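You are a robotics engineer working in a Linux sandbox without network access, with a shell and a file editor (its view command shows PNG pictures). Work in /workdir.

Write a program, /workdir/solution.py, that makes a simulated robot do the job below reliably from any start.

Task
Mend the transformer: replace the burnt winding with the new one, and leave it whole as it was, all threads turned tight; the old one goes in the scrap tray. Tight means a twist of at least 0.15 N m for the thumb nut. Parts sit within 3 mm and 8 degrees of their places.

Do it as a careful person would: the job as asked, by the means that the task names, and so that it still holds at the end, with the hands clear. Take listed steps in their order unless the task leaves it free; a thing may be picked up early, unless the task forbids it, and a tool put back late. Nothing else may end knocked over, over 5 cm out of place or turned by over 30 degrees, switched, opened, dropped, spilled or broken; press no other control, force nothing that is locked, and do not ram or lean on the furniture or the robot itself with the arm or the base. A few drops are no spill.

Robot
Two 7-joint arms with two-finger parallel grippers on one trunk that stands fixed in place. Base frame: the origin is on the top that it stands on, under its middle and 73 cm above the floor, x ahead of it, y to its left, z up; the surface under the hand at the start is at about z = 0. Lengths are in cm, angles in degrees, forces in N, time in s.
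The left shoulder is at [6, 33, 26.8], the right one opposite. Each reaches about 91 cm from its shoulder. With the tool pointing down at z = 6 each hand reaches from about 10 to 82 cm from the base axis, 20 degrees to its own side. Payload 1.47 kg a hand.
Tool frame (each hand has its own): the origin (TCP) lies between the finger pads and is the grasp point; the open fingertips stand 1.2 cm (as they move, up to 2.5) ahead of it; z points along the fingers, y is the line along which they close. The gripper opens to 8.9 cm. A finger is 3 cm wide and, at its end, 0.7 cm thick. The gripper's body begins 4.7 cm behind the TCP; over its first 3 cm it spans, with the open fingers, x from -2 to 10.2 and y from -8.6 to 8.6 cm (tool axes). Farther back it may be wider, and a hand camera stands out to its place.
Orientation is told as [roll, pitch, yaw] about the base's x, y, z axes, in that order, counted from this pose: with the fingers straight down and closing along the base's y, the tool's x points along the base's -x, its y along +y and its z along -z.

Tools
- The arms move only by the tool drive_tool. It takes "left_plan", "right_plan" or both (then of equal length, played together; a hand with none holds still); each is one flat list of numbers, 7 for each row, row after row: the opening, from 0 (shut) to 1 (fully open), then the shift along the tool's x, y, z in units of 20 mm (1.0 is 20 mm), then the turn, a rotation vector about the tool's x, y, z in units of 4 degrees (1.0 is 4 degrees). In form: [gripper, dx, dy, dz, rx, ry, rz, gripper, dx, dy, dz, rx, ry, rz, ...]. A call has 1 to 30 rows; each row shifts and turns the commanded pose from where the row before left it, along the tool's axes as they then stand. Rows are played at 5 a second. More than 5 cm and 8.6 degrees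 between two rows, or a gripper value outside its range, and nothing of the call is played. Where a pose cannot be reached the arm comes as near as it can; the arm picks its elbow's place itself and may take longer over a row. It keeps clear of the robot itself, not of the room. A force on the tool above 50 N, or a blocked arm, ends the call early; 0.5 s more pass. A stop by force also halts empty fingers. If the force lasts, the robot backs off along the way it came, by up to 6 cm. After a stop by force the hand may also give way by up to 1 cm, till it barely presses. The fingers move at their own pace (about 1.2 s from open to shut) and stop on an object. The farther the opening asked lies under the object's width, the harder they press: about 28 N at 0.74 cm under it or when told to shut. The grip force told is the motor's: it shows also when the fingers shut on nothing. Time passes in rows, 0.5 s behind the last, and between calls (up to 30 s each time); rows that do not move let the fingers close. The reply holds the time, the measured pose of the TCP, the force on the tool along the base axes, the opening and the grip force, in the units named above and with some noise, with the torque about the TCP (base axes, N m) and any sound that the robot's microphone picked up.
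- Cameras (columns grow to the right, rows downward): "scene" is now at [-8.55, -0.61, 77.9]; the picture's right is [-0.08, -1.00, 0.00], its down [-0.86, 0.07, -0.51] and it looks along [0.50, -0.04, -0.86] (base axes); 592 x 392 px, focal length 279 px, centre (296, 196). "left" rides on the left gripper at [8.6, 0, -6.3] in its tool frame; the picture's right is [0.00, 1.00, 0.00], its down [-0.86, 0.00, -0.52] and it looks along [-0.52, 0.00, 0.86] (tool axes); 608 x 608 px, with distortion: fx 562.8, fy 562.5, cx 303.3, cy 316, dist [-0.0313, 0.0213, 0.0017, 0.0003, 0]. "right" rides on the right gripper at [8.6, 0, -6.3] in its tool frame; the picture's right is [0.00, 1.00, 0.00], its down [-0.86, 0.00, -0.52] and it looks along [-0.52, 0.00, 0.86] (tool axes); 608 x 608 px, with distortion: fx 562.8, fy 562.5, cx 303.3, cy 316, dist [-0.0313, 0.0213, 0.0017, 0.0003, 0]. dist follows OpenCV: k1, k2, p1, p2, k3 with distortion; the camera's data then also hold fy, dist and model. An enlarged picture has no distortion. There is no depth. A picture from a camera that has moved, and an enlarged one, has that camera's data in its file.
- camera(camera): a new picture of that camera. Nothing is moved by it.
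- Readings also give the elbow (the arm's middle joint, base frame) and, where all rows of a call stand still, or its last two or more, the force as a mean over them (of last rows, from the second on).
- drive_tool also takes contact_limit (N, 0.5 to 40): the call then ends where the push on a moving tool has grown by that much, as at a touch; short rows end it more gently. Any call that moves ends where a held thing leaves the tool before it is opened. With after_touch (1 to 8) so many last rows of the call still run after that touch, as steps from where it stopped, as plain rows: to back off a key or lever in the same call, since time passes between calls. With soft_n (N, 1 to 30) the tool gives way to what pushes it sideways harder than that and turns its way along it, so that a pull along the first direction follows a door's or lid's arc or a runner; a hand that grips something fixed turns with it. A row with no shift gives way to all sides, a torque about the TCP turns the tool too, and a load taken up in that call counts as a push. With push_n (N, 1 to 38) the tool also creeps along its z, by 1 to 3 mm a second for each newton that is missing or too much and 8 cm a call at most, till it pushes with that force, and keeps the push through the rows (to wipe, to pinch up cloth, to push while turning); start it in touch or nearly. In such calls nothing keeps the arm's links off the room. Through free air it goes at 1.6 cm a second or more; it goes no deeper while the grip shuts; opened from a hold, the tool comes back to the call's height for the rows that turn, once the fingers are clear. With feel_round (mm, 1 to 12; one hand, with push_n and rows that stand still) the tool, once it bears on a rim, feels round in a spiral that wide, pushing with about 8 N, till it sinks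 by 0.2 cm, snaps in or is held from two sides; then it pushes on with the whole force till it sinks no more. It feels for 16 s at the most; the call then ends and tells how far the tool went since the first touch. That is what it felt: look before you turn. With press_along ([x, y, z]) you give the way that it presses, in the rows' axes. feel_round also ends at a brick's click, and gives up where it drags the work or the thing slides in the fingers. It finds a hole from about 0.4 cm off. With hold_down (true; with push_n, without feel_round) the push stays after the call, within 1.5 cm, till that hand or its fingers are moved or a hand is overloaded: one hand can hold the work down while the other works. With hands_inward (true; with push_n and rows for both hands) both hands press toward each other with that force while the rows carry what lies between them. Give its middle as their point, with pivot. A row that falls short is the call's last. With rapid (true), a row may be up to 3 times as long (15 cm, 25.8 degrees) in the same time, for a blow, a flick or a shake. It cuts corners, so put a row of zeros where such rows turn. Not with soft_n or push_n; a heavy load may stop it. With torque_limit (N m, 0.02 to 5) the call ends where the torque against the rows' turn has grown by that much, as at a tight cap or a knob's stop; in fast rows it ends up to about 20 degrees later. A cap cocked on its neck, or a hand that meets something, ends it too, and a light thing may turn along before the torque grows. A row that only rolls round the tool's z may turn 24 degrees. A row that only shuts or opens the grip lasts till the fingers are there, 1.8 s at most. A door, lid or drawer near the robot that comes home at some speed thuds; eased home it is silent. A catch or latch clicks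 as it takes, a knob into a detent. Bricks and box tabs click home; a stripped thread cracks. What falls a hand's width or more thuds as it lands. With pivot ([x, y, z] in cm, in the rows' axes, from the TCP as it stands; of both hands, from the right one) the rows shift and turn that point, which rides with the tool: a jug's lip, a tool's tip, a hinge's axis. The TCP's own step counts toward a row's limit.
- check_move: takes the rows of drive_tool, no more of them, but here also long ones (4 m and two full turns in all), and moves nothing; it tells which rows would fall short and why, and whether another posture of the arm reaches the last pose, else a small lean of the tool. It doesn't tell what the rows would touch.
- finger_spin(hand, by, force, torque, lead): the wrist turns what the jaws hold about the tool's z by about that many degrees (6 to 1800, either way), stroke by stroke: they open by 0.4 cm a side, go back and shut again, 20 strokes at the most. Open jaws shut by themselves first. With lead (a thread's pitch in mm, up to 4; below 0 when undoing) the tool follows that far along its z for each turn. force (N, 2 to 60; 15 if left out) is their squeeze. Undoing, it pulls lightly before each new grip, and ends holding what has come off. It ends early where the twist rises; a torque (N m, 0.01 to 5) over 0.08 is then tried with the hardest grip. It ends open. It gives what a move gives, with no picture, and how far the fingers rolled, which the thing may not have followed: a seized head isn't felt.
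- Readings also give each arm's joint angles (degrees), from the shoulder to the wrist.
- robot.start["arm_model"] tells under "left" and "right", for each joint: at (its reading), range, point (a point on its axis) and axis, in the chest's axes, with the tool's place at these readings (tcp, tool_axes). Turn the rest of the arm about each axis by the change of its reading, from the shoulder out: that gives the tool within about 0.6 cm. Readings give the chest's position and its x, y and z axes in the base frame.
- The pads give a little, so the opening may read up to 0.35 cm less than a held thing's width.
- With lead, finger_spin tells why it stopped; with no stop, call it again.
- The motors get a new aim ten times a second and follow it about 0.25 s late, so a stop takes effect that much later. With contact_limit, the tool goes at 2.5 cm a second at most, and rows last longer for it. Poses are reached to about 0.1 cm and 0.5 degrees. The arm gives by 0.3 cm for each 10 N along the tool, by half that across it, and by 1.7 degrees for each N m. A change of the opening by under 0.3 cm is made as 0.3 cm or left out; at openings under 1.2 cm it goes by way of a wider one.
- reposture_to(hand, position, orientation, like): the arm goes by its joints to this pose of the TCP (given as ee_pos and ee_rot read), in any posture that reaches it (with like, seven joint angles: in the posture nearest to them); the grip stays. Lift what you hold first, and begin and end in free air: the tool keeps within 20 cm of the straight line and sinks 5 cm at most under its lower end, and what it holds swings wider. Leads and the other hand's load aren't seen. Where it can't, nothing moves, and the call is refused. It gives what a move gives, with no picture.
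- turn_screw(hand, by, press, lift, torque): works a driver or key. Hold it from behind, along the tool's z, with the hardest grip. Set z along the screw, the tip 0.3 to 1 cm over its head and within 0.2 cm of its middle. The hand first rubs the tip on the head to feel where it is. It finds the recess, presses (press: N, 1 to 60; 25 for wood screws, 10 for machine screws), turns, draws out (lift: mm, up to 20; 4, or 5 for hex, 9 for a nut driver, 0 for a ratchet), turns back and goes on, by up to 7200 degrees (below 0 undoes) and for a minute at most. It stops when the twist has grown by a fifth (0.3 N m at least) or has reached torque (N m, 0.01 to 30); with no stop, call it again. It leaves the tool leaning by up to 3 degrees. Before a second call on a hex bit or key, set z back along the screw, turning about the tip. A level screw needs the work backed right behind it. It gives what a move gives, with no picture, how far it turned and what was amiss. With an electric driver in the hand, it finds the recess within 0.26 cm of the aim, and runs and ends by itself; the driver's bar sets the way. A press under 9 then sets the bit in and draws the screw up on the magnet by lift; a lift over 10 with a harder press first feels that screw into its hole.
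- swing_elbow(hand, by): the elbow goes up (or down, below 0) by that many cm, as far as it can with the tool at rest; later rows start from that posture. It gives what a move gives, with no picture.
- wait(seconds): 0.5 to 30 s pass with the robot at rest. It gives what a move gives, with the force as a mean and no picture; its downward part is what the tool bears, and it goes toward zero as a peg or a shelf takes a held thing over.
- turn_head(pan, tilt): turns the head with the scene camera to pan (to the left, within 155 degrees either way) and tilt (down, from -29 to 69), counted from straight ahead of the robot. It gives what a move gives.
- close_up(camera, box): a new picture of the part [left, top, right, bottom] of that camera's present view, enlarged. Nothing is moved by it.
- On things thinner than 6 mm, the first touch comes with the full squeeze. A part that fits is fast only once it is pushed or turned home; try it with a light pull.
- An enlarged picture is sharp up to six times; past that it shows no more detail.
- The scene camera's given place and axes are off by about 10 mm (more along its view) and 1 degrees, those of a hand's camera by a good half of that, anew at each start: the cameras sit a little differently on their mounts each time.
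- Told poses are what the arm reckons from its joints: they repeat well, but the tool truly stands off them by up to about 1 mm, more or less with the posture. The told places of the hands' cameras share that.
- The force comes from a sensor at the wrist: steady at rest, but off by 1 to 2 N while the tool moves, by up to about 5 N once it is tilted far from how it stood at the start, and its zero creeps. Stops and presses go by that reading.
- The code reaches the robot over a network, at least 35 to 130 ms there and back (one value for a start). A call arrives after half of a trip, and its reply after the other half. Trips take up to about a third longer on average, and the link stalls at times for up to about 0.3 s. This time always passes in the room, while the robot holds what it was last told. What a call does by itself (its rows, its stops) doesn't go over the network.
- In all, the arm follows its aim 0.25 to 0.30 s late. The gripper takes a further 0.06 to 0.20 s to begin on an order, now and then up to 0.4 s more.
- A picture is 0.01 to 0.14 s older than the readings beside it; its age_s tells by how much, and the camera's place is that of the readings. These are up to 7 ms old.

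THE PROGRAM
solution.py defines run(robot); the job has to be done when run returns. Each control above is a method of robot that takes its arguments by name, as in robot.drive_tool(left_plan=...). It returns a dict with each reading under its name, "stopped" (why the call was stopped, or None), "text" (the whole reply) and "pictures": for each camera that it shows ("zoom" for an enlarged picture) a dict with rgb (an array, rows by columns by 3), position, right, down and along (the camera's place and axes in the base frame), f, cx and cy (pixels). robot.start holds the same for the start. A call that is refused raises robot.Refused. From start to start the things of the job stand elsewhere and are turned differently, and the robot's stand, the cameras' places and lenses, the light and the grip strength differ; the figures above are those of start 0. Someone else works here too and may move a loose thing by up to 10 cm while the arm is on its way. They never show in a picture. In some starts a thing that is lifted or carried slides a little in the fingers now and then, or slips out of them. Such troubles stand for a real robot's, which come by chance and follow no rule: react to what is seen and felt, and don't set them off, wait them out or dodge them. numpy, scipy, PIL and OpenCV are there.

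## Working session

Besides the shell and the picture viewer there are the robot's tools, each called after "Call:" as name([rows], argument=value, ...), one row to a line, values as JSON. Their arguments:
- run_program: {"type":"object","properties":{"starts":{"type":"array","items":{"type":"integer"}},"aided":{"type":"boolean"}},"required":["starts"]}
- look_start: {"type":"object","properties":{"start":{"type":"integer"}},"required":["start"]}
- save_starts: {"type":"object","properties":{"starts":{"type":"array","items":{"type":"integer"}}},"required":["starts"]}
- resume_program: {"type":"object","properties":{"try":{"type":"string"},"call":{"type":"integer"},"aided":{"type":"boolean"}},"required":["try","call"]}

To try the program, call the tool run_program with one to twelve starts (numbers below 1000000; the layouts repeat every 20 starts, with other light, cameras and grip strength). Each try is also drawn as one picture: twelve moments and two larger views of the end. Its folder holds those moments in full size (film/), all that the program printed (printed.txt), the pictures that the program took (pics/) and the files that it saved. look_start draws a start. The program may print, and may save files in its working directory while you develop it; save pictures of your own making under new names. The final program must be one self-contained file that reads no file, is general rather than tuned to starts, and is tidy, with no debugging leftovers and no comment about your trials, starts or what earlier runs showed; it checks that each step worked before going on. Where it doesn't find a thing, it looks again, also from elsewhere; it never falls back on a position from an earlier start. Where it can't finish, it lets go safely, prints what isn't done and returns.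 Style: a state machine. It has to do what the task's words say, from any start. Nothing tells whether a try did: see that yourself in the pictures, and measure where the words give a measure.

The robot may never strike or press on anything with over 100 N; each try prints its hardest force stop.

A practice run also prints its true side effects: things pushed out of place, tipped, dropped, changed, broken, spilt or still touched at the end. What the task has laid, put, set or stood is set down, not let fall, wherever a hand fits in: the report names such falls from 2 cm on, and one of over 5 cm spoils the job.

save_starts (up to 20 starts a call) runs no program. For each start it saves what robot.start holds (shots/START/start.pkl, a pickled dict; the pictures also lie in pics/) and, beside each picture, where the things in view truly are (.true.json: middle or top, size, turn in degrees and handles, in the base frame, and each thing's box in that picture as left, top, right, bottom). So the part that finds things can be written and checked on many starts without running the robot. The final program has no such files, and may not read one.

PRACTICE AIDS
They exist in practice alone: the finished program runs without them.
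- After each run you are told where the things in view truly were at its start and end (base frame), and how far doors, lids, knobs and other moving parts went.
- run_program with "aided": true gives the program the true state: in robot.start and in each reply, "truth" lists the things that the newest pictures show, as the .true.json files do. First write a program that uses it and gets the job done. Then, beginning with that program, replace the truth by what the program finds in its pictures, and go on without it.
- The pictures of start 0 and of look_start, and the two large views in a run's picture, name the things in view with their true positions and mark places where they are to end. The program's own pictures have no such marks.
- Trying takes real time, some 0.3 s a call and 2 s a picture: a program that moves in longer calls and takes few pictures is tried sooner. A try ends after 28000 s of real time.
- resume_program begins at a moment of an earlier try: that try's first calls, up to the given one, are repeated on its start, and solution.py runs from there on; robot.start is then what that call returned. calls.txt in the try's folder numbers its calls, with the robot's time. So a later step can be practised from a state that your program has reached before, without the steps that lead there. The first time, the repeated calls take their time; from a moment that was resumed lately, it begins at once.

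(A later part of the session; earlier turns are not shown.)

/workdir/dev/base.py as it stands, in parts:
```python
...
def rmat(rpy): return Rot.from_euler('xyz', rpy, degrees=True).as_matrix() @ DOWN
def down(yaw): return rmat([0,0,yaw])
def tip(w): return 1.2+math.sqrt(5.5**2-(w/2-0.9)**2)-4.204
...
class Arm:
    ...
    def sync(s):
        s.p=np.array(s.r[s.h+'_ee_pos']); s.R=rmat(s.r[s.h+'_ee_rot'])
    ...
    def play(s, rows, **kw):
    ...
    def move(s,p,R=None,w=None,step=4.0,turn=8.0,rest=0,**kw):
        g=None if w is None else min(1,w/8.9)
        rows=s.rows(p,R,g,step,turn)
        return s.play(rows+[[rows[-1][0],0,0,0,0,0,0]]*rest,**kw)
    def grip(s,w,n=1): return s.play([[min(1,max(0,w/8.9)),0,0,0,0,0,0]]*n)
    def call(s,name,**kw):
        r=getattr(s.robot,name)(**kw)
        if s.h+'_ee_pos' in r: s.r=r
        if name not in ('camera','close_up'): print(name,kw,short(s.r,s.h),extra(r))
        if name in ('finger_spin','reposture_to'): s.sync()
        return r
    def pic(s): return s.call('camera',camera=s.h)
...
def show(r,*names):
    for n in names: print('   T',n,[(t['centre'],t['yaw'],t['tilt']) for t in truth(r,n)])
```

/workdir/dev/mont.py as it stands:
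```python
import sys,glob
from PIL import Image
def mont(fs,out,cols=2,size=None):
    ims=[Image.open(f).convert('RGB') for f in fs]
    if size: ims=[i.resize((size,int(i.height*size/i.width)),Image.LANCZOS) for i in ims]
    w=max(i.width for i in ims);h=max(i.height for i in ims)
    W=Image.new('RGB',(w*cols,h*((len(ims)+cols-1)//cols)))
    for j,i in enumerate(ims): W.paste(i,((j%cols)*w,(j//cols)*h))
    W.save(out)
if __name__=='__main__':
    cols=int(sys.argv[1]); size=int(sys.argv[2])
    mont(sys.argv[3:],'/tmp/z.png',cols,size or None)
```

Call:
run_program(starts=[1], aided=true)

```text
start 1: the program ran to its end; ended at 130 s after 15 calls; force stops 0; side effects: none; picture: runs/004_start1/film.png
truly, at the start (base frame, cm): copper coil middle [30.8, 5.2, 5.1], turned -90.0 degrees; new winding middle [26.9, 16.8, 1.7], turned 74.0 degrees; red insulating collar middle [30.8, 0.8, 6.3], turned -90.0 degrees; upper ferrite core middle [30.8, 3.0, 6.8], turned -90.0 degrees; clamp bar middle [30.8, 3.0, 9.1], turned -90.0 degrees; thumb nut middle [30.8, 9.0, 10.3], turned -90.0 degrees; thumb nut middle [30.8, -3.0, 10.3], turned -90.0 degrees; burnt winding middle [30.8, 0.8, 5.1], turned -90.0 degrees; scrap top [29.0, -17.7, 0.4], turned 170.0 degrees; transformer frame middle [30.8, 3.0, 5.3], turned -90.0 degrees; leaflet middle [55.4, -5.5, 13.3], turned -89.0 degrees; scrap tray middle [29.0, -17.7, 1.3], turned 170.0 degrees
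truly, at the end (base frame, cm): copper coil middle [30.8, 5.2, 5.1], turned -90.0 degrees; new winding middle [26.9, 16.8, 1.7], turned 74.0 degrees; red insulating collar middle [30.8, 0.8, 6.3], turned -90.0 degrees; upper ferrite core middle [30.8, 3.0, 6.8], turned -90.0 degrees; clamp bar middle [30.8, 3.0, 9.1], turned -90.0 degrees; thumb nut middle [30.8, 9.0, 10.3], turned -90.0 degrees; thumb nut middle [30.8, -3.0, 10.6], turned -91.0 degrees; burnt winding middle [30.8, 0.8, 5.1], turned -90.0 degrees; transformer frame middle [30.8, 3.0, 5.3], turned -90.0 degrees; scrap tray middle [29.0, -17.7, 1.3], turned 170.0 degrees; leaflet middle [55.4, -5.5, 13.3], turned -89.0 degrees
D [30. 40. 36.]  t=3.0 p=[30.05,39.93,36.06] r=[0.0,0.0,0.1] F=[0.3,0.1,0.1] M=[-0.01,0.05,0.0] w=8.88 g=0.1  
D [30.8  3.  30. ]  t=5.0 p=[30.73,3.02,29.93] r=[0.0,0.0,45.0] F=[-0.1,0.0,-0.2] M=[0.0,-0.01,0.0] w=3.96 g=0.1  
wait {'seconds': 1} t=6.5 p=[30.74,2.98,29.96] r=[0.0,-0.1,45.0] F=[0.2,-0.1,0.2] M=[0.01,0.03,0.0] w=3.96 g=0.0  
D [30.8 -3.  15. ]  t=8.7 p=[30.8,-3.04,15.02] r=[0.0,-0.2,45.0] F=[0.1,0.2,0.3] M=[-0.02,0.02,0.0] w=3.96 g=0.0  
D [30.8 -3.  12.3]  t=10.0 p=[30.8,-2.96,12.28] r=[0.0,-0.1,45.0] F=[0.0,-0.1,0.3] M=[0.0,0.01,0.0] w=3.96 g=0.2  
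D [30.8 -3.  12.3]  t=11.8 p=[30.8,-2.97,12.28] r=[0.0,-0.1,44.9] F=[0.2,-0.1,0.5] M=[0.01,0.04,-0.01] w=2.52 g=16.7  
   T thumb nut [([30.8, 9.0, 10.3], -90.0, 0), ([30.8, -3.0, 10.3], -90.0, 0)]
finger_spin {'hand': 'right', 'by': -360, 'lead': -1.0, 'force': 30} t=56.6 p=[30.8,-3.02,12.34] r=[-0.4,-0.3,-135.4] F=[0.3,0.0,0.4] M=[-0.01,0.04,0.0] w=3.84 g=0.1  fingers rolled: -360.0 | strokes: 4
   T thumb nut [([30.8, 9.0, 10.3], -90.0, 0), ([30.8, -3.0, 10.4], -91.0, 0)]
finger_spin {'hand': 'right', 'by': -360, 'lead': -1.0, 'force': 30} t=93.3 p=[30.78,-3.06,12.37] r=[-0.5,-0.5,-135.3] F=[0.1,0.0,0.7] M=[0.0,0.02,-0.01] w=3.8 g=0.1  fingers rolled: -360.0 | strokes: 4
   T thumb nut [([30.8, 9.0, 10.3], -90.0, 0), ([30.8, -3.0, 10.5], -90.0, 0)]
finger_spin {'hand': 'right', 'by': -360, 'lead': -1.0, 'force': 30} t=130.3 p=[30.78,-3.02,12.47] r=[-0.8,-0.4,-135.6] F=[0.4,0.2,0.5] M=[-0.03,0.06,0.0] w=3.8 g=0.0  fingers rolled: -360.0 | strokes: 4
   T thumb nut [([30.8, 9.0, 10.3], -90.0, 0), ([30.8, -3.0, 10.6], -91.0, 0)]
```

```bash
cd /workdir && cat runs/004_start1/calls.txt | tail -4; cat > dev/e3.py <<'EOF'
def run(robot):
    a=Arm(robot,'right'); l=Arm(robot,'left')
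    t0=time.time()
    print(a.r['right_joint angles'])
    for k in range(8):
        r=a.call('finger_spin',hand='right',by=-360,lead=-1.0,force=30)
        print(a.r['right_joint angles'], time.time()-t0)
        r=a.pic(); show(r,'thumb nut')
        if a.r['right_grip_width']<3: break
EOF
cat dev/base.py dev/e3.py > solution.py
```

```text
12 93.3 s finger_spin
13 93.4 s camera
14 130.3 s finger_spin
15 130.4 s camera
```

Call:
resume_program(try="004_start1", call=14, aided=true)

```text
start 1: the program ran to its end; ended at 250 s after 8 calls; force stops 0; side effects: lt nut2 is still touched; picture: runs/005_start1/film.png
truly, at the start (base frame, cm): copper coil middle [30.8, 5.2, 5.1], turned -90.0 degrees; new winding middle [26.9, 16.8, 1.7], turned 74.0 degrees; red insulating collar middle [30.8, 0.8, 6.3], turned -90.0 degrees; upper ferrite core middle [30.8, 3.0, 6.8], turned -90.0 degrees; clamp bar middle [30.8, 3.0, 9.1], turned -90.0 degrees; thumb nut middle [30.8, 9.0, 10.3], turned -90.0 degrees; thumb nut middle [30.8, -3.0, 10.3], turned -90.0 degrees; burnt winding middle [30.8, 0.8, 5.1], turned -90.0 degrees; scrap top [29.0, -17.7, 0.4], turned 170.0 degrees; transformer frame middle [30.8, 3.0, 5.3], turned -90.0 degrees; leaflet middle [55.4, -5.5, 13.3], turned -89.0 degrees; scrap tray middle [29.0, -17.7, 1.3], turned 170.0 degrees
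truly, at the end (base frame, cm): copper coil middle [30.8, 5.2, 5.1], turned -90.0 degrees; new winding middle [26.9, 16.8, 1.7], turned 74.0 degrees; red insulating collar middle [30.8, 0.8, 6.3], turned -90.0 degrees; upper ferrite core middle [30.8, 3.0, 6.8], turned -90.0 degrees; clamp bar middle [30.8, 3.0, 9.1], turned -90.0 degrees; thumb nut middle [30.8, 9.0, 10.3], turned -90.0 degrees; thumb nut middle [30.8, -3.0, 11.4], turned 69.0 degrees; burnt winding middle [30.8, 0.8, 5.1], turned -90.0 degrees; transformer frame middle [30.8, 3.0, 5.3], turned -90.0 degrees; scrap tray middle [29.0, -17.7, 1.3], turned 170.0 degrees; leaflet middle [55.4, -5.5, 13.3], turned -89.0 degrees
[31.4, -6.4, 18.6, 142.2, 4.2, 44.3, 2.5]
finger_spin {'hand': 'right', 'by': -360, 'lead': -1.0, 'force': 30} t=167.2 p=[30.82,-3.01,12.55] r=[-1.0,-0.4,-135.6] F=[0.2,-0.1,0.3] M=[0.01,0.02,0.0] w=3.8 g=0.1  fingers rolled: -360.0 | strokes: 4
[29.1, -6.6, 20.7, 142.1, 4.8, 44.5, 1.9] 19.03082251548767
   T thumb nut [([30.8, 9.0, 10.3], -90.0, 0), ([30.8, -3.0, 10.7], -91.0, 0)]
finger_spin {'hand': 'right', 'by': -360, 'lead': -1.0, 'force': 30} t=204.4 p=[30.82,-3.02,12.62] r=[-1.2,-0.2,-135.9] F=[0.3,0.2,0.6] M=[-0.02,0.04,0.0] w=3.8 g=0.2  fingers rolled: -360.0 | strokes: 4
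[27.8, -6.9, 22.0, 142.2, 5.5, 44.3, 1.6] 39.77257943153381
   T thumb nut [([30.8, 9.0, 10.3], -90.0, 0), ([30.8, -3.0, 10.8], -91.0, 0)]
finger_spin {'hand': 'right', 'by': -360, 'lead': -1.0, 'force': 30} t=241.1 p=[30.82,-3.04,12.66] r=[-1.7,0.0,-135.7] F=[0.3,0.0,0.2] M=[-0.01,0.04,0.0] w=3.8 g=0.0  fingers rolled: -360.0 | strokes: 4
[27.2, -7.1, 22.4, 142.4, 6.3, 44.2, 0.7] 58.53003811836243
   T thumb nut [([30.8, 9.0, 10.3], -90.0, 0), ([30.8, -3.0, 10.9], -91.0, 0)]
finger_spin {'hand': 'right', 'by': -360, 'lead': -1.0, 'force': 30} t=250.0 p=[30.79,-3.04,13.2] r=[1.5,0.5,24.4] F=[0.4,0.2,-0.4] M=[-0.03,0.06,0.0] w=2.52 g=27.5 it has come off its thread and is still held fingers rolled: -160.0 | strokes: 2 | stopped: it has come off its thread and is still held
[37.8, -7.5, 11.9, 142.2, 4.4, 45.0, -157.9] 64.34292984008789
   T thumb nut [([30.8, 9.0, 10.3], -90.0, 0), ([30.8, -3.0, 11.4], 69.0, 3)]
```

```bash
cd /workdir && cat > dev/e4.py <<'EOF'
def roll(a,deg,w,per=24,**kw):
    n=math.ceil(abs(deg)/per)
    return a.play([[w/8.9,0,0,0,0,0,deg/n/4]]*n,**kw)
def run(robot):
    a=Arm(robot,'right'); l=Arm(robot,'left'); a.g=0
    c=np.array([30.8,3,0])
    t0=time.time()
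    a.move(c+[0,-6,16],down(24))
    a.pic(); a.call('close_up',camera='right',box=[200,300,420,520])
    a.move(c+[-12,-9,16],down(24))
    a.move(c+[-12,-9,3.5])
    a.move(c+[-12,-9,2.0],step=0.3,contact_limit=2)
    a.grip(4)
    a.move(c+[-12,-9,16],down(24))
    r=a.pic(); show(r,'thumb nut')
    a.move(c+[0,-6,15],down(24))
    a.pic(); a.call('close_up',camera='right',box=[200,250,420,470])
    a.move(c+[0,6,15],down(-90))
    a.move(c+[0,6,15],down(-180))
    a.move(c+[0,6,15],down(-260))
    print(a.r['right_joint angles'])
    a.move(c+[0,6,12.3],rest=2)
    z=12.3
    for k in range(10):
        a.grip(0)
        roll(a,-300,0)
        a.move(a.p+[0,0,0.35],rest=2)
        f=a.r['right_wrist_force'][2]
        r=a.pic(); show(r,'thumb nut'); print(time.time()-t0,a.r['right_joint angles'])
        if f>-2: break
        a.move(a.p+[0,0,-0.35+0.083])
        a.grip(3.6)
        roll(a,300,3.6)
EOF
cat dev/base.py dev/e4.py > solution.py; cat runs/005_start1/calls.txt | tail -3
```

```text
20 241.2 s camera
21 250.0 s finger_spin
22 250.1 s camera
```

Call:
resume_program(try="005_start1", call=22, aided=true)

```text
start 1: the program ran to its end; ended at 357 s after 69 calls; force stops 0; side effects: lt nut1 is still touched; picture: runs/006_start1/film.png
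truly, at the start (base frame, cm): copper coil middle [30.8, 5.2, 5.1], turned -90.0 degrees; new winding middle [26.9, 16.8, 1.7], turned 74.0 degrees; red insulating collar middle [30.8, 0.8, 6.3], turned -90.0 degrees; upper ferrite core middle [30.8, 3.0, 6.8], turned -90.0 degrees; clamp bar middle [30.8, 3.0, 9.1], turned -90.0 degrees; thumb nut middle [30.8, 9.0, 10.3], turned -90.0 degrees; thumb nut middle [30.8, -3.0, 10.3], turned -90.0 degrees; burnt winding middle [30.8, 0.8, 5.1], turned -90.0 degrees; scrap top [29.0, -17.7, 0.4], turned 170.0 degrees; transformer frame middle [30.8, 3.0, 5.3], turned -90.0 degrees; leaflet middle [55.4, -5.5, 13.3], turned -89.0 degrees; scrap tray middle [29.0, -17.7, 1.3], turned 170.0 degrees
truly, at the end (base frame, cm): copper coil middle [30.8, 5.2, 5.1], turned -90.0 degrees; new winding middle [26.9, 16.8, 1.7], turned 74.0 degrees; red insulating collar middle [30.8, 0.8, 6.3], turned -90.0 degrees; upper ferrite core middle [30.8, 3.0, 6.8], turned -90.0 degrees; clamp bar middle [30.8, 3.0, 9.1], turned -90.0 degrees; thumb nut middle [31.0, 8.9, 11.3], turned 146.0 degrees; burnt winding middle [30.8, 0.8, 5.1], turned -90.0 degrees; transformer frame middle [30.8, 3.0, 5.3], turned -90.0 degrees; leaflet middle [55.4, -5.5, 13.3], turned -89.0 degrees; scrap tray middle [29.0, -17.7, 1.3], turned 170.0 degrees
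, -153.0]
D [30.8   9.   12.71]  t=324.2 p=[30.65,8.87,12.72] r=[0.1,-0.2,40.0] F=[-4.6,0.6,1.0] M=[0.02,0.14,-0.01] w=2.52 g=28.1  
D [30.8   9.   12.71]  t=325.8 p=[30.66,8.87,12.72] r=[0.1,-0.2,40.2] F=[0.2,0.2,0.3] M=[-0.04,0.02,0.0] w=3.64 g=0.0  
D [30.8   9.   12.71]  t=329.0 p=[30.9,8.83,12.76] r=[-0.1,-0.1,99.4] F=[0.0,0.0,0.4] M=[-0.01,0.0,0.0] w=3.64 g=0.0  
D [30.8   9.   12.71]  t=330.4 p=[30.82,8.85,12.75] r=[0.0,-0.1,100.0] F=[-2.2,-0.1,0.5] M=[-0.04,0.05,0.0] w=2.52 g=27.5  
D [30.8   9.   12.71]  t=333.7 p=[30.7,8.9,12.82] r=[0.2,0.0,40.4] F=[-4.7,-0.6,2.9] M=[-0.06,0.12,-0.01] w=2.52 g=27.8  
D [30.8   9.   13.06]  t=334.9 p=[30.7,8.9,12.83] r=[0.1,0.1,40.4] F=[-2.5,3.8,-6.1] M=[0.15,0.08,0.02] w=2.52 g=27.3  
   T thumb nut [([30.8, 9.0, 10.8], -94.0, 0)]
47.83542037010193 [23.2, 12.9, 37.6, 121.5, -10.3, 48.7, -153.5]
D [30.8  9.  12.8]  t=335.8 p=[30.7,8.9,12.83] r=[0.2,0.1,40.4] F=[-4.4,0.3,0.7] M=[0.11,0.13,0.03] w=2.52 g=27.9  
D [30.8  9.  12.8]  t=337.4 p=[30.7,8.9,12.82] r=[0.2,0.1,40.6] F=[0.1,-0.1,0.3] M=[0.01,0.02,0.01] w=3.64 g=0.0  
D [30.8  9.  12.8]  t=340.6 p=[30.91,8.85,12.89] r=[-0.2,0.0,99.7] F=[0.3,-0.1,0.2] M=[0.0,0.04,0.0] w=3.64 g=0.1  
D [30.8  9.  12.8]  t=342.1 p=[30.85,8.8,12.86] r=[0.0,0.1,99.8] F=[-2.5,-0.8,0.7] M=[0.0,0.07,0.01] w=2.52 g=27.9  
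D [30.8  9.  12.8]  t=345.3 p=[30.69,8.89,12.95] r=[0.1,0.2,39.9] F=[-3.5,-1.5,3.2] M=[0.14,0.21,0.0] w=2.52 g=27.7  
D [30.8   9.   13.15]  t=346.5 p=[30.69,8.89,12.95] r=[0.1,0.2,40.0] F=[-1.2,3.3,-5.5] M=[0.18,0.13,0.03] w=2.52 g=28.0  
   T thumb nut [([30.8, 9.0, 10.9], -154.0, 0)]
54.826310873031616 [23.3, 12.8, 37.5, 121.4, -10.1, 48.9, -153.2]
D [30.8   9.   12.88]  t=347.4 p=[30.69,8.89,12.95] r=[0.1,0.2,40.0] F=[-3.1,0.2,0.8] M=[0.12,0.16,0.03] w=2.52 g=27.5  
D [30.8   9.   12.88]  t=348.5 p=[30.9,8.78,12.92] r=[0.1,-0.3,40.0] F=[0.1,0.0,0.2] M=[-0.01,0.01,0.0] w=3.64 g=0.1  
D [30.8   9.   12.88]  t=351.7 p=[30.88,8.82,12.91] r=[-0.1,0.1,99.7] F=[0.1,-0.5,0.1] M=[0.07,0.01,0.01] w=3.64 g=0.0  
D [30.8   9.   12.88]  t=352.9 p=[30.85,8.8,12.88] r=[0.0,0.1,99.7] F=[-1.5,-0.9,0.3] M=[0.06,0.02,0.01] w=2.52 g=28.1  
D [30.8   9.   12.88]  t=356.1 p=[30.72,8.87,12.88] r=[0.0,0.2,40.1] F=[-2.9,0.4,0.9] M=[0.02,0.03,0.02] w=2.52 g=28.1  
D [30.8   9.   13.23]  t=357.3 p=[30.9,8.83,13.31] r=[0.0,0.2,39.6] F=[-1.5,-0.4,0.8] M=[0.0,0.1,0.0] w=2.52 g=27.6  
   T thumb nut [([31.0, 8.9, 11.3], 146.0, 0)]
61.00534915924072 [23.4, 12.5, 37.2, 121.0, -9.8, 49.5, -153.2]
```

```bash
cd /workdir && head -36 runs/006_start1/printed.txt | cut -c1-220; ls runs/006_start1/pics | grep png | tr '\n' ' '; python3 dev/mont.py 2 500 $(ls runs/006_start1/pics/*.png | grep -v 000_ | head -5)
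```

```text
D [30.8 -3.  16. ]  t=250.9 p=[30.79,-3.01,16.02] r=[0.0,0.1,24.4] F=[0.4,-0.2,0.1] M=[0.03,0.06,0.01] w=2.52 g=27.7  
D [18.8 -6.  16. ]  t=252.6 p=[18.75,-6.05,15.98] r=[0.0,0.1,24.4] F=[0.2,0.1,0.1] M=[-0.02,0.01,0.0] w=2.52 g=27.6  
D [18.8 -6.   3.5]  t=254.0 p=[18.82,-5.95,3.49] r=[0.0,0.1,24.4] F=[0.0,0.2,0.2] M=[-0.04,0.0,0.01] w=2.52 g=28.1  
D [18.8 -6.   2. ] {'contact_limit': 2} t=255.6 p=[18.8,-5.93,2.49] r=[0.0,0.1,24.4] F=[0.2,-0.1,0.6] M=[0.02,0.01,0.01] w=2.52 g=27.3 stopped in row 5 (right hand): the force on the tool changed by as much as was asked;
D [18.8  -5.93  2.49]  t=256.8 p=[18.8,-5.93,2.49] r=[0.0,0.1,24.4] F=[0.3,0.0,0.3] M=[0.0,0.04,0.01] w=4.0 g=0.0  
D [18.8 -6.  16. ]  t=258.2 p=[18.75,-6.17,16.01] r=[0.1,0.0,23.9] F=[0.1,0.3,0.1] M=[-0.05,0.0,0.0] w=4.0 g=0.0  
   T thumb nut [([30.8, 9.0, 10.3], -90.0, 0), ([18.8, -5.9, 0.7], 69.0, 0)]
D [30.8 -3.  15. ]  t=260.4 p=[30.81,-3.19,15.02] r=[0.0,0.1,23.9] F=[0.2,0.2,0.6] M=[-0.03,0.02,0.0] w=4.0 g=0.2  
D [30.8  9.  15. ]  t=264.2 p=[30.8,8.81,15.08] r=[0.1,-0.3,-90.3] F=[0.2,0.2,0.5] M=[-0.04,0.02,0.0] w=4.0 g=0.0  
D [30.8  9.  15. ]  t=267.2 p=[30.81,8.86,15.07] r=[0.2,0.0,179.7] F=[0.3,0.4,0.6] M=[-0.07,0.04,0.0] w=4.0 g=0.1  
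D [30.8  9.  15. ]  t=270.7 p=[30.94,8.83,15.01] r=[0.0,0.0,99.6] F=[0.2,0.0,0.3] M=[-0.01,0.03,0.0] w=4.0 g=0.0  
[52.4, 8.5, 7.1, 120.1, -1.4, 51.4, 140.6]
D [30.8  9.  12.3]  t=271.9 p=[30.89,8.8,12.4] r=[0.0,0.0,99.6] F=[0.4,0.2,0.2] M=[-0.05,0.06,0.0] w=4.0 g=0.2  
D [30.8  9.  12.3]  t=273.3 p=[30.83,8.8,12.4] r=[0.0,0.1,99.7] F=[-2.1,-0.6,0.7] M=[-0.02,0.04,0.02] w=2.56 g=27.4  
D [30.8  9.  12.3]  t=276.5 p=[30.66,8.88,12.46] r=[0.1,0.1,40.0] F=[-4.2,-2.0,3.6] M=[0.1,0.24,0.0] w=2.52 g=28.1  
D [30.8   9.   12.65]  t=277.8 p=[30.66,8.88,12.46] r=[0.1,0.1,40.1] F=[-2.4,2.1,-3.3] M=[0.14,0.17,0.0] w=2.52 g=27.5  
   T thumb nut [([30.8, 9.0, 10.4], -153.0, 0)]
13.241352558135986 [23.7, 13.2, 37.1, 121.8, -10.5, 48.1, -153.0]
D [30.8   9.   12.38]  t=278.6 p=[30.66,8.89,12.46] r=[0.1,0.1,40.1] F=[-3.6,0.1,0.9] M=[0.09,0.22,0.01] w=2.52 g=28.2  
D [30.8   9.   12.38]  t=280.0 p=[30.67,8.89,12.46] r=[0.1,0.1,40.3] F=[0.4,0.1,0.3] M=[-0.02,0.06,0.01] w=3.64 g=0.0  
D [30.8   9.   12.38]  t=283.2 p=[30.88,8.84,12.46] r=[0.1,0.0,99.5] F=[0.3,0.0,0.4] M=[-0.01,0.05,0.0] w=3.64 g=0.2  
D [30.8   9.   12.38]  t=284.6 p=[30.83,8.84,12.44] r=[0.1,0.1,99.6] F=[-1.8,-0.3,0.7] M=[-0.03,0.07,0.01] w=2.52 g=27.9  
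D [30.8   9.   12.38]  t=287.8 p=[30.72,8.9,12.52] r=[0.1,0.2,40.4] F=[-4.7,-1.4,3.3] M=[0.04,0.19,-0.02] w=2.52 g=27.9  
D [30.8   9.   12.73]  t=289.0 p=[30.72,8.9,12.52] r=[0.1,0.2,40.5] F=[-2.4,3.3,-5.7] M=[0.08,0.07,0.01] w=2.52 g=27.9  
   T thumb nut [([30.8, 9.0, 10.5], 147.0, 0)]
20.400963068008423 [23.3, 13.4, 37.5, 121.6, -10.6, 48.4, -153.3]
D [30.8   9.   12.47]  t=289.9 p=[30.72,8.9,12.52] r=[0.1,0.2,40.5] F=[-4.1,-0.1,0.8] M=[0.1,0.19,0.02] w=2.52 g=27.4  
D [30.8   9.   12.47]  t=291.5 p=[30.72,8.9,12.52] r=[0.2,0.2,40.7] F=[0.1,0.1,0.2] M=[-0.03,0.01,0.0] w=3.64 g=0.1  
D [30.8   9.   12.47]  t=294.7 p=[30.92,8.81,12.55] r=[0.0,-0.1,99.6] F=[0.2,0.2,0.6] M=[-0.04,0.03,0.01] w=3.64 g=0.0  
D [30.8   9.   12.47]  t=296.1 p=[30.83,8.79,12.54] r=[0.1,-0.1,99.7] F=[-2.3,0.1,0.8] M=[-0.07,0.06,-0.01] w=2.52 g=27.2  
D [30.8   9.   12.47]  t=299.4 p=[30.67,8.88,12.61] r=[0.2,0.2,40.2] F=[-4.0,-0.2,2.4] M=[-0.05,0.09,-0.02] w=2.52 g=27.6  
D [30.8   9.   12.82]  t=300.6 p=[30.67,8.88,12.62] r=[0.3,0.2,40.2] F=[-1.6,3.0,-5.6] M=[0.09,0.06,-0.01] w=2.52 g=28.0  
   T thumb nut [([30.8, 9.0, 10.5], 87.0, 0)]
27.786876440048218 [23.1, 13.2, 37.7, 121.6, -10.3, 48.4, -153.4]
D [30.8   9.   12.55]  t=301.6 p=[30.68,8.88,12.62] r=[0.4,0.2,40.2] F=[-3.6,-0.3,0.9] M=[0.09,0.11,-0.01] w=2.52 g=28.1  
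D [30.8   9.   12.55]  t=302.8 p=[30.87,8.81,12.58] r=[-0.1,-0.3,39.8] F=[0.1,0.2,0.5] M=[-0.04,0.01,0.01] w=3.52 g=0.1  
033_right.png 035_right.png 036_zoom.png 043_right.png 045_right.png 046_zoom.png 055_right.png 063_right.png 070_right.png 078_right.png 086_right.png 093_right.png 101_right.png 108_right.png 
```

View /tmp/z.png

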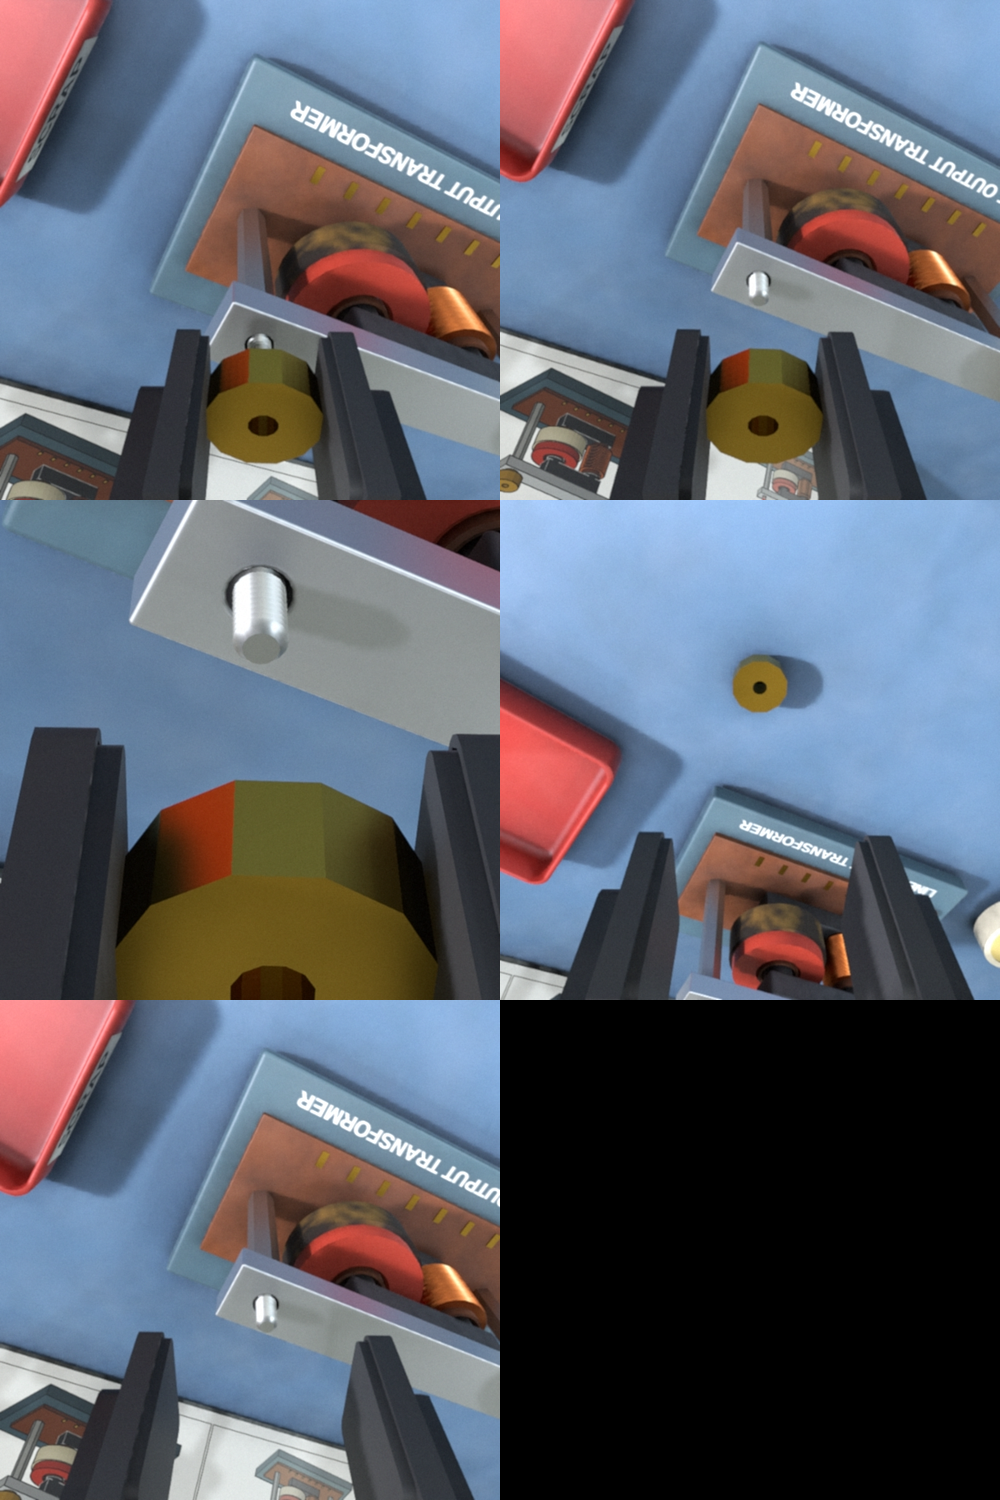

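```bash
cd /workdir && cat >> dev/base.py <<'EOF'
def roll(a,deg,w,per=24,**kw):
    n=math.ceil(abs(deg)/per)
    return a.play([[w/8.9,0,0,0,0,0,deg/n/4]]*n,**kw)
def exact(a,p,R=None,w=None,tol=0.04,**kw):
    R=a.R if R is None else R
    a.move(p,R,w,rest=1,**kw)
    for k in range(4):
        m=np.array(a.r[a.h+'_ee_pos']); Rm=rmat(a.r[a.h+'_ee_rot'])
        if np.linalg.norm(m-p)<tol and Rot.from_matrix(Rm.T@R).magnitude()<math.radians(0.3): break
        a.sync(); a.move(p,R,rest=1)
def yawof(a): return a.r[a.h+'_ee_rot'][2]
def turnto(a,yaw,w):
    pass
def zoom(a,P,half):
    R=rmat(a.r[a.h+'_ee_rot']); p=np.array(a.r[a.h+'_ee_pos'])
    q=R.T@(np.array(P)-p)-[8.6,0,-6.3]
    x,y,z=q[1],q@[-.855,0,-.518],q@[-.518,0,.855]
    u,v,h=303+563*x/z,316+563*y/z,563*half/z
    u=min(max(u,h),608-h); v=min(max(v,h),608-h)
    return a.call('close_up',camera=a.h,box=[int(u-h),int(v-h),int(u+h),int(v+h)])
EOF
cat > dev/e5.py <<'EOF'
def put(a,P,w,yaw=None,drop=0.7):
    a.move([P[0],P[1],a.p[2]],None if yaw is None else down(yaw))
    a.move([P[0],P[1],P[2]+drop])
    a.move([P[0],P[1],P[2]-0.5],step=0.2,contact_limit=2)
    a.grip(w)
    a.move([P[0],P[1],17])
def run(robot):
    a=Arm(robot,'right'); l=Arm(robot,'left'); a.g=0
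    c=np.array([30.8,3,0])
    a.move(a.p+[0,0,3])
    put(a,c+[-12,-4,2.7],4)
    a.move(c+[0,0,17],down(90))
    exact(a,c+[0,0,13],down(90),w=3.4)
    a.pic()
    exact(a,c+[0,0,8.55+tip(2)])
    a.grip(0); a.pic()
    a.move(a.p+[0,0,2.5],step=0.5); a.move(a.p+[0,0,3]); r=a.pic(); show(r,'clamp bar','upper ferrite core')
    put(a,c+[-11,7,tip(2)+0.1],3.4)
    r=a.pic(); show(r,'clamp bar')
    a.move(c+[0,0,17],down(90)); a.pic()
    exact(a,c+[0,0,14],down(90),w=3.4)
    exact(a,c+[0,0,7.3+tip(2)])
    a.grip(0); a.pic()
    a.move(a.p+[0,0,2.5],step=0.5); a.move(a.p+[0,0,4]); r=a.pic(); show(r,'upper ferrite core')
    put(a,c+[-2,-10,tip(2)+2.3],3.4)
    r=a.pic(); show(r,'upper ferrite core')
    a.move(c+[0,-2.2,17],down(90),w=6); a.pic()
    exact(a,c+[0,-2.2,13.5],down(90)); a.pic()
    exact(a,c+[0,-2.2,6.05+tip(4.8)]); a.pic()
    a.grip(4.3); a.pic()
    a.move(a.p+[0,0,1.5],step=0.5); a.move(a.p+[0,0,5]); r=a.pic(); show(r,'red insulating collar','burnt winding')
    put(a,c+[-18,-8,tip(4.8)+0.15],6)
    r=a.pic(); show(r,'red insulating collar')
    a.move(c+[0,-2.2,17],down(90),w=6.4); a.pic()
    exact(a,c+[0,-2.2,13.5],down(90)); a.pic()
    exact(a,c+[0,-2.2,4.2+tip(5.2)]); a.pic()
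    a.grip(4.3); a.pic()
    a.move(a.p+[0,0,2.5],step=0.5); a.move(a.p+[0,0,6]); r=a.pic(); show(r,'burnt winding')
    put(a,[29,-17.7,0.4+0.8+tip(5.2)],6.4)
    r=a.pic(); show(r,'burnt winding')
    a.move(c+[0,-2.2,17],down(90),w=8.9); a.pic()
    a.move(c+[0,-2.2,13.5],down(90)); a.pic()
EOF
cat dev/base.py dev/e5.py > solution.py; tail -3 runs/006_start1/calls.txt
```

```text
89 356.1 s drive_tool
90 357.3 s drive_tool
91 357.4 s camera
```

Call:
resume_program(try="006_start1", call=91, aided=true)

```text
start 1: the program ran to its end; ended at 458 s after 102 calls; force stops 0; side effects: none; picture: runs/007_start1/film.png
truly, at the start (base frame, cm): copper coil middle [30.8, 5.2, 5.1], turned -90.0 degrees; new winding middle [26.9, 16.8, 1.7], turned 74.0 degrees; red insulating collar middle [30.8, 0.8, 6.3], turned -90.0 degrees; upper ferrite core middle [30.8, 3.0, 6.8], turned -90.0 degrees; clamp bar middle [30.8, 3.0, 9.1], turned -90.0 degrees; thumb nut middle [30.8, 9.0, 10.3], turned -90.0 degrees; thumb nut middle [30.8, -3.0, 10.3], turned -90.0 degrees; burnt winding middle [30.8, 0.8, 5.1], turned -90.0 degrees; scrap top [29.0, -17.7, 0.4], turned 170.0 degrees; transformer frame middle [30.8, 3.0, 5.3], turned -90.0 degrees; leaflet middle [55.4, -5.5, 13.3], turned -89.0 degrees; scrap tray middle [29.0, -17.7, 1.3], turned 170.0 degrees
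truly, at the end (base frame, cm): copper coil middle [30.8, 5.2, 5.1], turned -90.0 degrees; new winding middle [26.9, 16.8, 1.7], turned 74.0 degrees; red insulating collar middle [12.8, -5.0, 0.4], turned -90.0 degrees; upper ferrite core middle [28.6, -7.2, 2.8], turned -88.0 degrees; clamp bar middle [20.6, 9.9, 0.5], turned -99.0 degrees; thumb nut middle [19.0, -0.9, 0.7], turned 146.0 degrees; thumb nut middle [18.8, -5.9, 0.7], turned 69.0 degrees; burnt winding middle [28.8, -17.5, 2.1], turned -91.0 degrees; scrap top [29.0, -17.7, 0.4], turned 170.0 degrees; transformer frame middle [30.8, 3.0, 5.3], turned -90.0 degrees; scrap tray middle [29.0, -17.7, 1.3], turned 170.0 degrees; leaflet middle [55.4, -5.5, 13.3], turned -89.0 degrees
,0.0,90.3] F=[0.1,-0.6,0.4] M=[0.09,0.02,0.01] w=6.44 g=0.1  
D [30.8  0.8 13.5]  t=435.6 p=[30.85,0.8,13.47] r=[0.1,0.0,89.8] F=[0.0,-0.5,0.7] M=[0.07,0.0,0.0] w=6.4 g=0.0  
D [30.8  0.8 13.5]  t=436.6 p=[30.76,0.78,13.46] r=[-0.2,-0.1,90.0] F=[0.1,-0.2,0.4] M=[0.03,0.04,0.0] w=6.4 g=0.0  
D [30.8  0.8 13.5]  t=437.6 p=[30.85,0.78,13.48] r=[-0.2,0.0,90.0] F=[0.1,-0.4,0.6] M=[0.06,0.02,0.01] w=6.4 g=0.2  
D [30.8   0.8   6.43]  t=438.9 p=[30.86,0.78,6.48] r=[-0.2,0.0,90.0] F=[0.0,-0.3,0.6] M=[0.04,0.0,0.01] w=6.4 g=0.1  
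D [30.8   0.8   6.43]  t=439.9 p=[30.77,0.86,6.37] r=[-0.2,0.0,90.0] F=[0.0,-0.7,0.4] M=[0.1,0.0,0.01] w=6.4 g=0.1  
D [30.8   0.8   6.43]  t=440.9 p=[30.84,0.83,6.47] r=[0.2,0.3,90.0] F=[0.2,-0.4,0.2] M=[0.07,0.02,0.0] w=6.4 g=0.0  
D [30.8   0.8   6.43]  t=441.9 p=[30.75,0.71,6.44] r=[0.2,-0.4,90.0] F=[0.0,-0.1,0.2] M=[0.02,0.0,0.01] w=6.4 g=0.0  
D [30.8   0.8   6.43]  t=442.9 p=[30.84,0.81,6.44] r=[-0.2,0.0,90.0] F=[0.4,-0.2,0.5] M=[0.03,0.06,0.01] w=6.4 g=0.1  
D [30.8   0.8   6.43]  t=444.3 p=[30.83,0.81,6.44] r=[-0.2,0.0,90.0] F=[0.2,-0.5,0.5] M=[0.05,0.06,0.01] w=5.2 g=22.3  
D [30.8   0.8   8.93]  t=446.2 p=[30.84,0.83,8.94] r=[-0.2,0.0,90.0] F=[0.0,-0.4,-0.4] M=[0.05,0.01,0.0] w=5.2 g=22.5  
D [30.8   0.8  14.93]  t=447.2 p=[30.82,0.82,14.96] r=[-0.2,-0.1,90.0] F=[0.2,-0.5,-0.7] M=[0.06,0.02,0.01] w=5.2 g=22.5  
   T burnt winding [([30.8, 0.9, 13.6], -90.0, 0)]
D [ 29.   -17.7   14.93]  t=448.9 p=[29.05,-17.72,15.0] r=[-0.3,-0.1,90.0] F=[0.1,-0.3,-0.3] M=[0.03,0.03,0.01] w=5.2 g=21.7  
D [ 29.   -17.7    4.13]  t=449.9 p=[28.96,-17.55,10.31] r=[0.0,0.3,89.9] F=[-0.1,-0.4,-0.2] M=[0.05,-0.01,0.01] w=5.2 g=22.6  right hand out of reach, approached as far as the arm can: row 2 (row 2: joint 2, 7 at its end (1 is at the shoulder); short by 2.5 cm and 0.0 degrees)
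D [ 29.   -17.7    2.93] {'contact_limit': 2} t=452.1 p=[28.84,-17.42,9.14] r=[-0.2,0.7,89.4] F=[0.0,-0.3,0.2] M=[0.05,0.0,0.02] w=5.2 g=22.5  
D [ 29.   -17.7    2.93]  t=453.4 p=[28.84,-17.42,9.14] r=[-0.3,0.7,89.4] F=[-0.2,-0.5,0.7] M=[0.08,-0.02,0.02] w=6.44 g=0.0  
D [ 29.  -17.7  17. ]  t=455.0 p=[28.92,-17.45,23.22] r=[-0.1,0.2,89.9] F=[0.1,-0.4,0.4] M=[0.06,0.01,0.0] w=6.44 g=0.1  
   T burnt winding [([28.8, -17.5, 2.1], -91.0, 0)]
D [30.8  0.8 17. ]  t=456.8 p=[30.77,1.07,23.02] r=[0.0,0.4,89.9] F=[-0.2,-0.7,0.3] M=[0.1,-0.04,0.01] w=8.88 g=0.0  
D [30.8  0.8 13.5]  t=457.7 p=[30.72,1.04,19.5] r=[-0.1,0.3,89.9] F=[-0.2,-0.8,0.6] M=[0.12,-0.03,0.02] w=8.88 g=0.1
```

```bash
cd /workdir && grep -n -B1 -A1 "  T\|contact" runs/007_start1/printed.txt | cut -c1-200 | head -52; ls runs/007_start1/pics | grep png | tr '\n' ' '; python3 dev/mont.py 4 380 $(ls runs/007_start1/pics/*.png | grep -v 000_ | tail -20)
```

```text
3-D [18.8 -1.   3.4]  t=361.0 p=[18.83,-1.0,3.31] r=[0.0,-0.2,39.9] F=[0.2,-0.1,-0.5] M=[0.0,0.04,0.01] w=2.52 g=28.1  
4:D [18.8 -1.   2.2] {'contact_limit': 2} t=362.6 p=[18.86,-0.99,2.69] r=[0.0,-0.2,39.9] F=[0.0,-0.2,0.9] M=[-0.01,-0.02,0.01] w=2.52 g=27.8 stopped in row 5 (right hand): the force on the tool change
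5-D [18.86 -0.99  2.69]  t=363.8 p=[18.86,-0.99,2.69] r=[0.0,-0.2,39.9] F=[0.0,0.1,0.4] M=[-0.01,0.0,0.0] w=4.04 g=0.0  
--
16-D [30.8   3.   16.55]  t=378.9 p=[30.74,3.01,16.46] r=[0.1,-0.1,90.1] F=[0.1,0.1,-0.9] M=[-0.02,0.02,0.01] w=2.0 g=27.9  
17:   T clamp bar [([30.7, 3.0, 14.6], -90.0, 0)]
18:   T upper ferrite core []
19-D [19.8  10.   16.55]  t=380.4 p=[19.8,9.98,16.43] r=[0.0,-0.1,89.9] F=[0.1,-0.2,-0.9] M=[0.03,0.0,0.0] w=2.0 g=28.2  
20-D [19.8 10.   3.3]  t=381.6 p=[19.97,10.02,7.7] r=[-0.3,-0.2,89.7] F=[0.1,-0.2,-0.9] M=[0.03,0.01,0.01] w=2.0 g=28.0  right hand out of reach, approached as far as the arm can: row 3 (row 3: joint 
21:D [19.8 10.   2.1] {'contact_limit': 2} t=383.6 p=[20.2,10.0,6.67] r=[-0.2,-0.3,89.2] F=[-0.1,-0.2,-0.6] M=[0.03,-0.02,0.01] w=2.0 g=28.4  right hand out of reach, approached as far as the arm can:
22-D [19.8 10.   2.1]  t=384.8 p=[20.2,10.01,6.67] r=[-0.3,-0.5,89.2] F=[0.0,-0.2,0.1] M=[0.02,0.0,0.01] w=3.4 g=0.1  
23-D [19.8 10.  17. ]  t=386.1 p=[20.13,9.85,21.63] r=[-0.3,-0.6,89.2] F=[0.1,0.1,0.4] M=[-0.02,0.02,0.0] w=3.4 g=0.0  
24:   T clamp bar [([20.6, 9.9, 0.5], -99.0, 0)]
25-D [30.8  3.  17. ]  t=387.6 p=[31.01,2.73,21.63] r=[-0.2,-0.6,89.3] F=[0.1,-0.1,0.0] M=[0.01,0.02,0.01] w=3.4 g=0.0  
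--
38-D [30.8  3.  16.3]  t=402.0 p=[30.89,3.02,16.34] r=[0.4,0.3,90.0] F=[0.3,-0.2,-1.1] M=[0.04,0.03,0.01] w=1.8 g=27.8  
39:   T upper ferrite core [([30.9, 3.0, 13.3], -90.0, 0)]
40-D [28.8 -7.  16.3]  t=403.3 p=[28.85,-7.03,16.42] r=[0.2,0.0,90.0] F=[0.1,-0.4,-0.7] M=[0.05,0.04,0.0] w=1.8 g=27.9  
41-D [28.8 -7.   5.5]  t=404.5 p=[28.92,-6.96,6.48] r=[0.1,-0.8,90.0] F=[-0.5,-5.5,19.3] M=[0.3,0.04,0.03] w=1.8 g=27.4  
42:D [28.8 -7.   4.3] {'contact_limit': 2} t=405.5 p=[28.85,-7.04,6.41] r=[0.4,-0.3,90.0] F=[0.3,-0.4,-0.7] M=[0.05,0.06,0.01] w=1.8 g=28.2 stopped in row 2 (right hand): the force on the tool changed
43-D [28.85 -7.04  6.41]  t=406.7 p=[28.86,-7.03,6.43] r=[0.0,0.1,90.0] F=[0.0,-0.4,0.1] M=[0.07,0.0,0.01] w=3.44 g=0.0  
44-D [28.8 -7.  17. ]  t=407.9 p=[28.67,-6.92,17.0] r=[0.0,-0.1,90.0] F=[0.2,-0.1,0.1] M=[0.0,0.04,0.0] w=3.44 g=0.1  
45:   T upper ferrite core [([28.5, -7.2, 2.8], -88.0, 26)]
46-D [30.8  0.8 17. ]  t=409.1 p=[30.79,0.93,16.91] r=[0.0,0.7,90.0] F=[0.0,0.0,0.3] M=[0.01,0.0,0.01] w=6.04 g=0.0  
--
59-D [30.8   0.8  14.84]  t=423.7 p=[30.8,0.81,14.84] r=[0.1,-0.1,90.3] F=[-0.1,-0.2,0.2] M=[0.03,0.0,0.01] w=4.8 g=16.3  
60:   T red insulating collar [([30.8, 0.9, 12.8], -90.0, 0)]
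61:   T burnt winding [([30.8, 0.8, 5.1], -90.0, 0)]
62-D [12.8  -5.   14.84]  t=425.4 p=[12.8,-5.08,14.87] r=[0.0,-0.1,90.3] F=[0.5,0.0,0.0] M=[-0.01,0.06,0.01] w=4.8 g=16.2  
63-D [12.8  -5.    3.14]  t=426.6 p=[12.79,-5.09,3.11] r=[0.1,0.0,90.2] F=[0.0,-0.3,0.2] M=[0.04,0.0,0.01] w=4.8 g=16.8  
64:D [12.8  -5.    1.94] {'contact_limit': 2} t=428.2 p=[12.81,-5.08,2.43] r=[0.0,0.0,90.3] F=[0.0,-0.3,0.9] M=[0.04,-0.02,0.01] w=4.8 g=16.2 stopped in row 5 (right hand): the force on the tool chang
65-D [12.81 -5.08  2.43]  t=429.4 p=[12.81,-5.08,2.43] r=[0.0,0.0,90.3] F=[0.1,-0.3,0.4] M=[0.05,0.01,0.01] w=6.0 g=0.1  
66-D [12.8 -5.  17. ]  t=430.8 p=[12.75,-5.03,16.99] r=[0.0,-0.2,90.3] F=[0.2,-0.5,0.3] M=[0.07,0.05,0.0] w=6.0 g=0.0  
67:   T red insulating collar [([12.8, -5.0, 0.4], -90.0, 0)]
68-D [30.8  0.8 17. ]  t=432.5 p=[30.87,0.78,16.97] r=[0.2,0.0,90.3] F=[-0.1,-0.5,0.4] M=[0.08,-0.02,0.0] w=6.4 g=0.0  
--
81-D [30.8   0.8  14.93]  t=447.2 p=[30.82,0.82,14.96] r=[-0.2,-0.1,90.0] F=[0.2,-0.5,-0.7] M=[0.06,0.02,0.01] w=5.2 g=22.5  
82:   T burnt winding [([30.8, 0.9, 13.6], -90.0, 0)]
83-D [ 29.   -17.7   14.93]  t=448.9 p=[29.05,-17.72,15.0] r=[-0.3,-0.1,90.0] F=[0.1,-0.3,-0.3] M=[0.03,0.03,0.01] w=5.2 g=21.7  
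84-D [ 29.   -17.7    4.13]  t=449.9 p=[28.96,-17.55,10.31] r=[0.0,0.3,89.9] F=[-0.1,-0.4,-0.2] M=[0.05,-0.01,0.01] w=5.2 g=22.6  right hand out of reach, approached as far as the arm can: row 2 (row 
85:D [ 29.   -17.7    2.93] {'contact_limit': 2} t=452.1 p=[28.84,-17.42,9.14] r=[-0.2,0.7,89.4] F=[0.0,-0.3,0.2] M=[0.05,0.0,0.02] w=5.2 g=22.5  
86-D [ 29.   -17.7    2.93]  t=453.4 p=[28.84,-17.42,9.14] r=[-0.3,0.7,89.4] F=[-0.2,-0.5,0.7] M=[0.08,-0.02,0.02] w=6.44 g=0.0  
87-D [ 29.  -17.7  17. ]  t=455.0 p=[28.92,-17.45,23.22] r=[-0.1,0.2,89.9] F=[0.1,-0.4,0.4] M=[0.06,0.01,0.0] w=6.44 g=0.1  
88:   T burnt winding [([28.8, -17.5, 2.1], -91.0, 0)]
89-D [30.8  0.8 17. ]  t=456.8 p=[30.77,1.07,23.02] r=[0.0,0.4,89.9] F=[-0.2,-0.7,0.3] M=[0.1,-0.04,0.01] w=8.88 g=0.0  
110_right.png 120_right.png 127_right.png 130_right.png 137_right.png 139_right.png 151_right.png 154_right.png 161_right.png 163_right.png 169_right.png 175_right.png 177_right.png 180_right.png 187_right.png 189_right.png 195_right.png 201_right.png 203_right.png 206_right.png 213_right.png 215_right.png 217_right.png 
```

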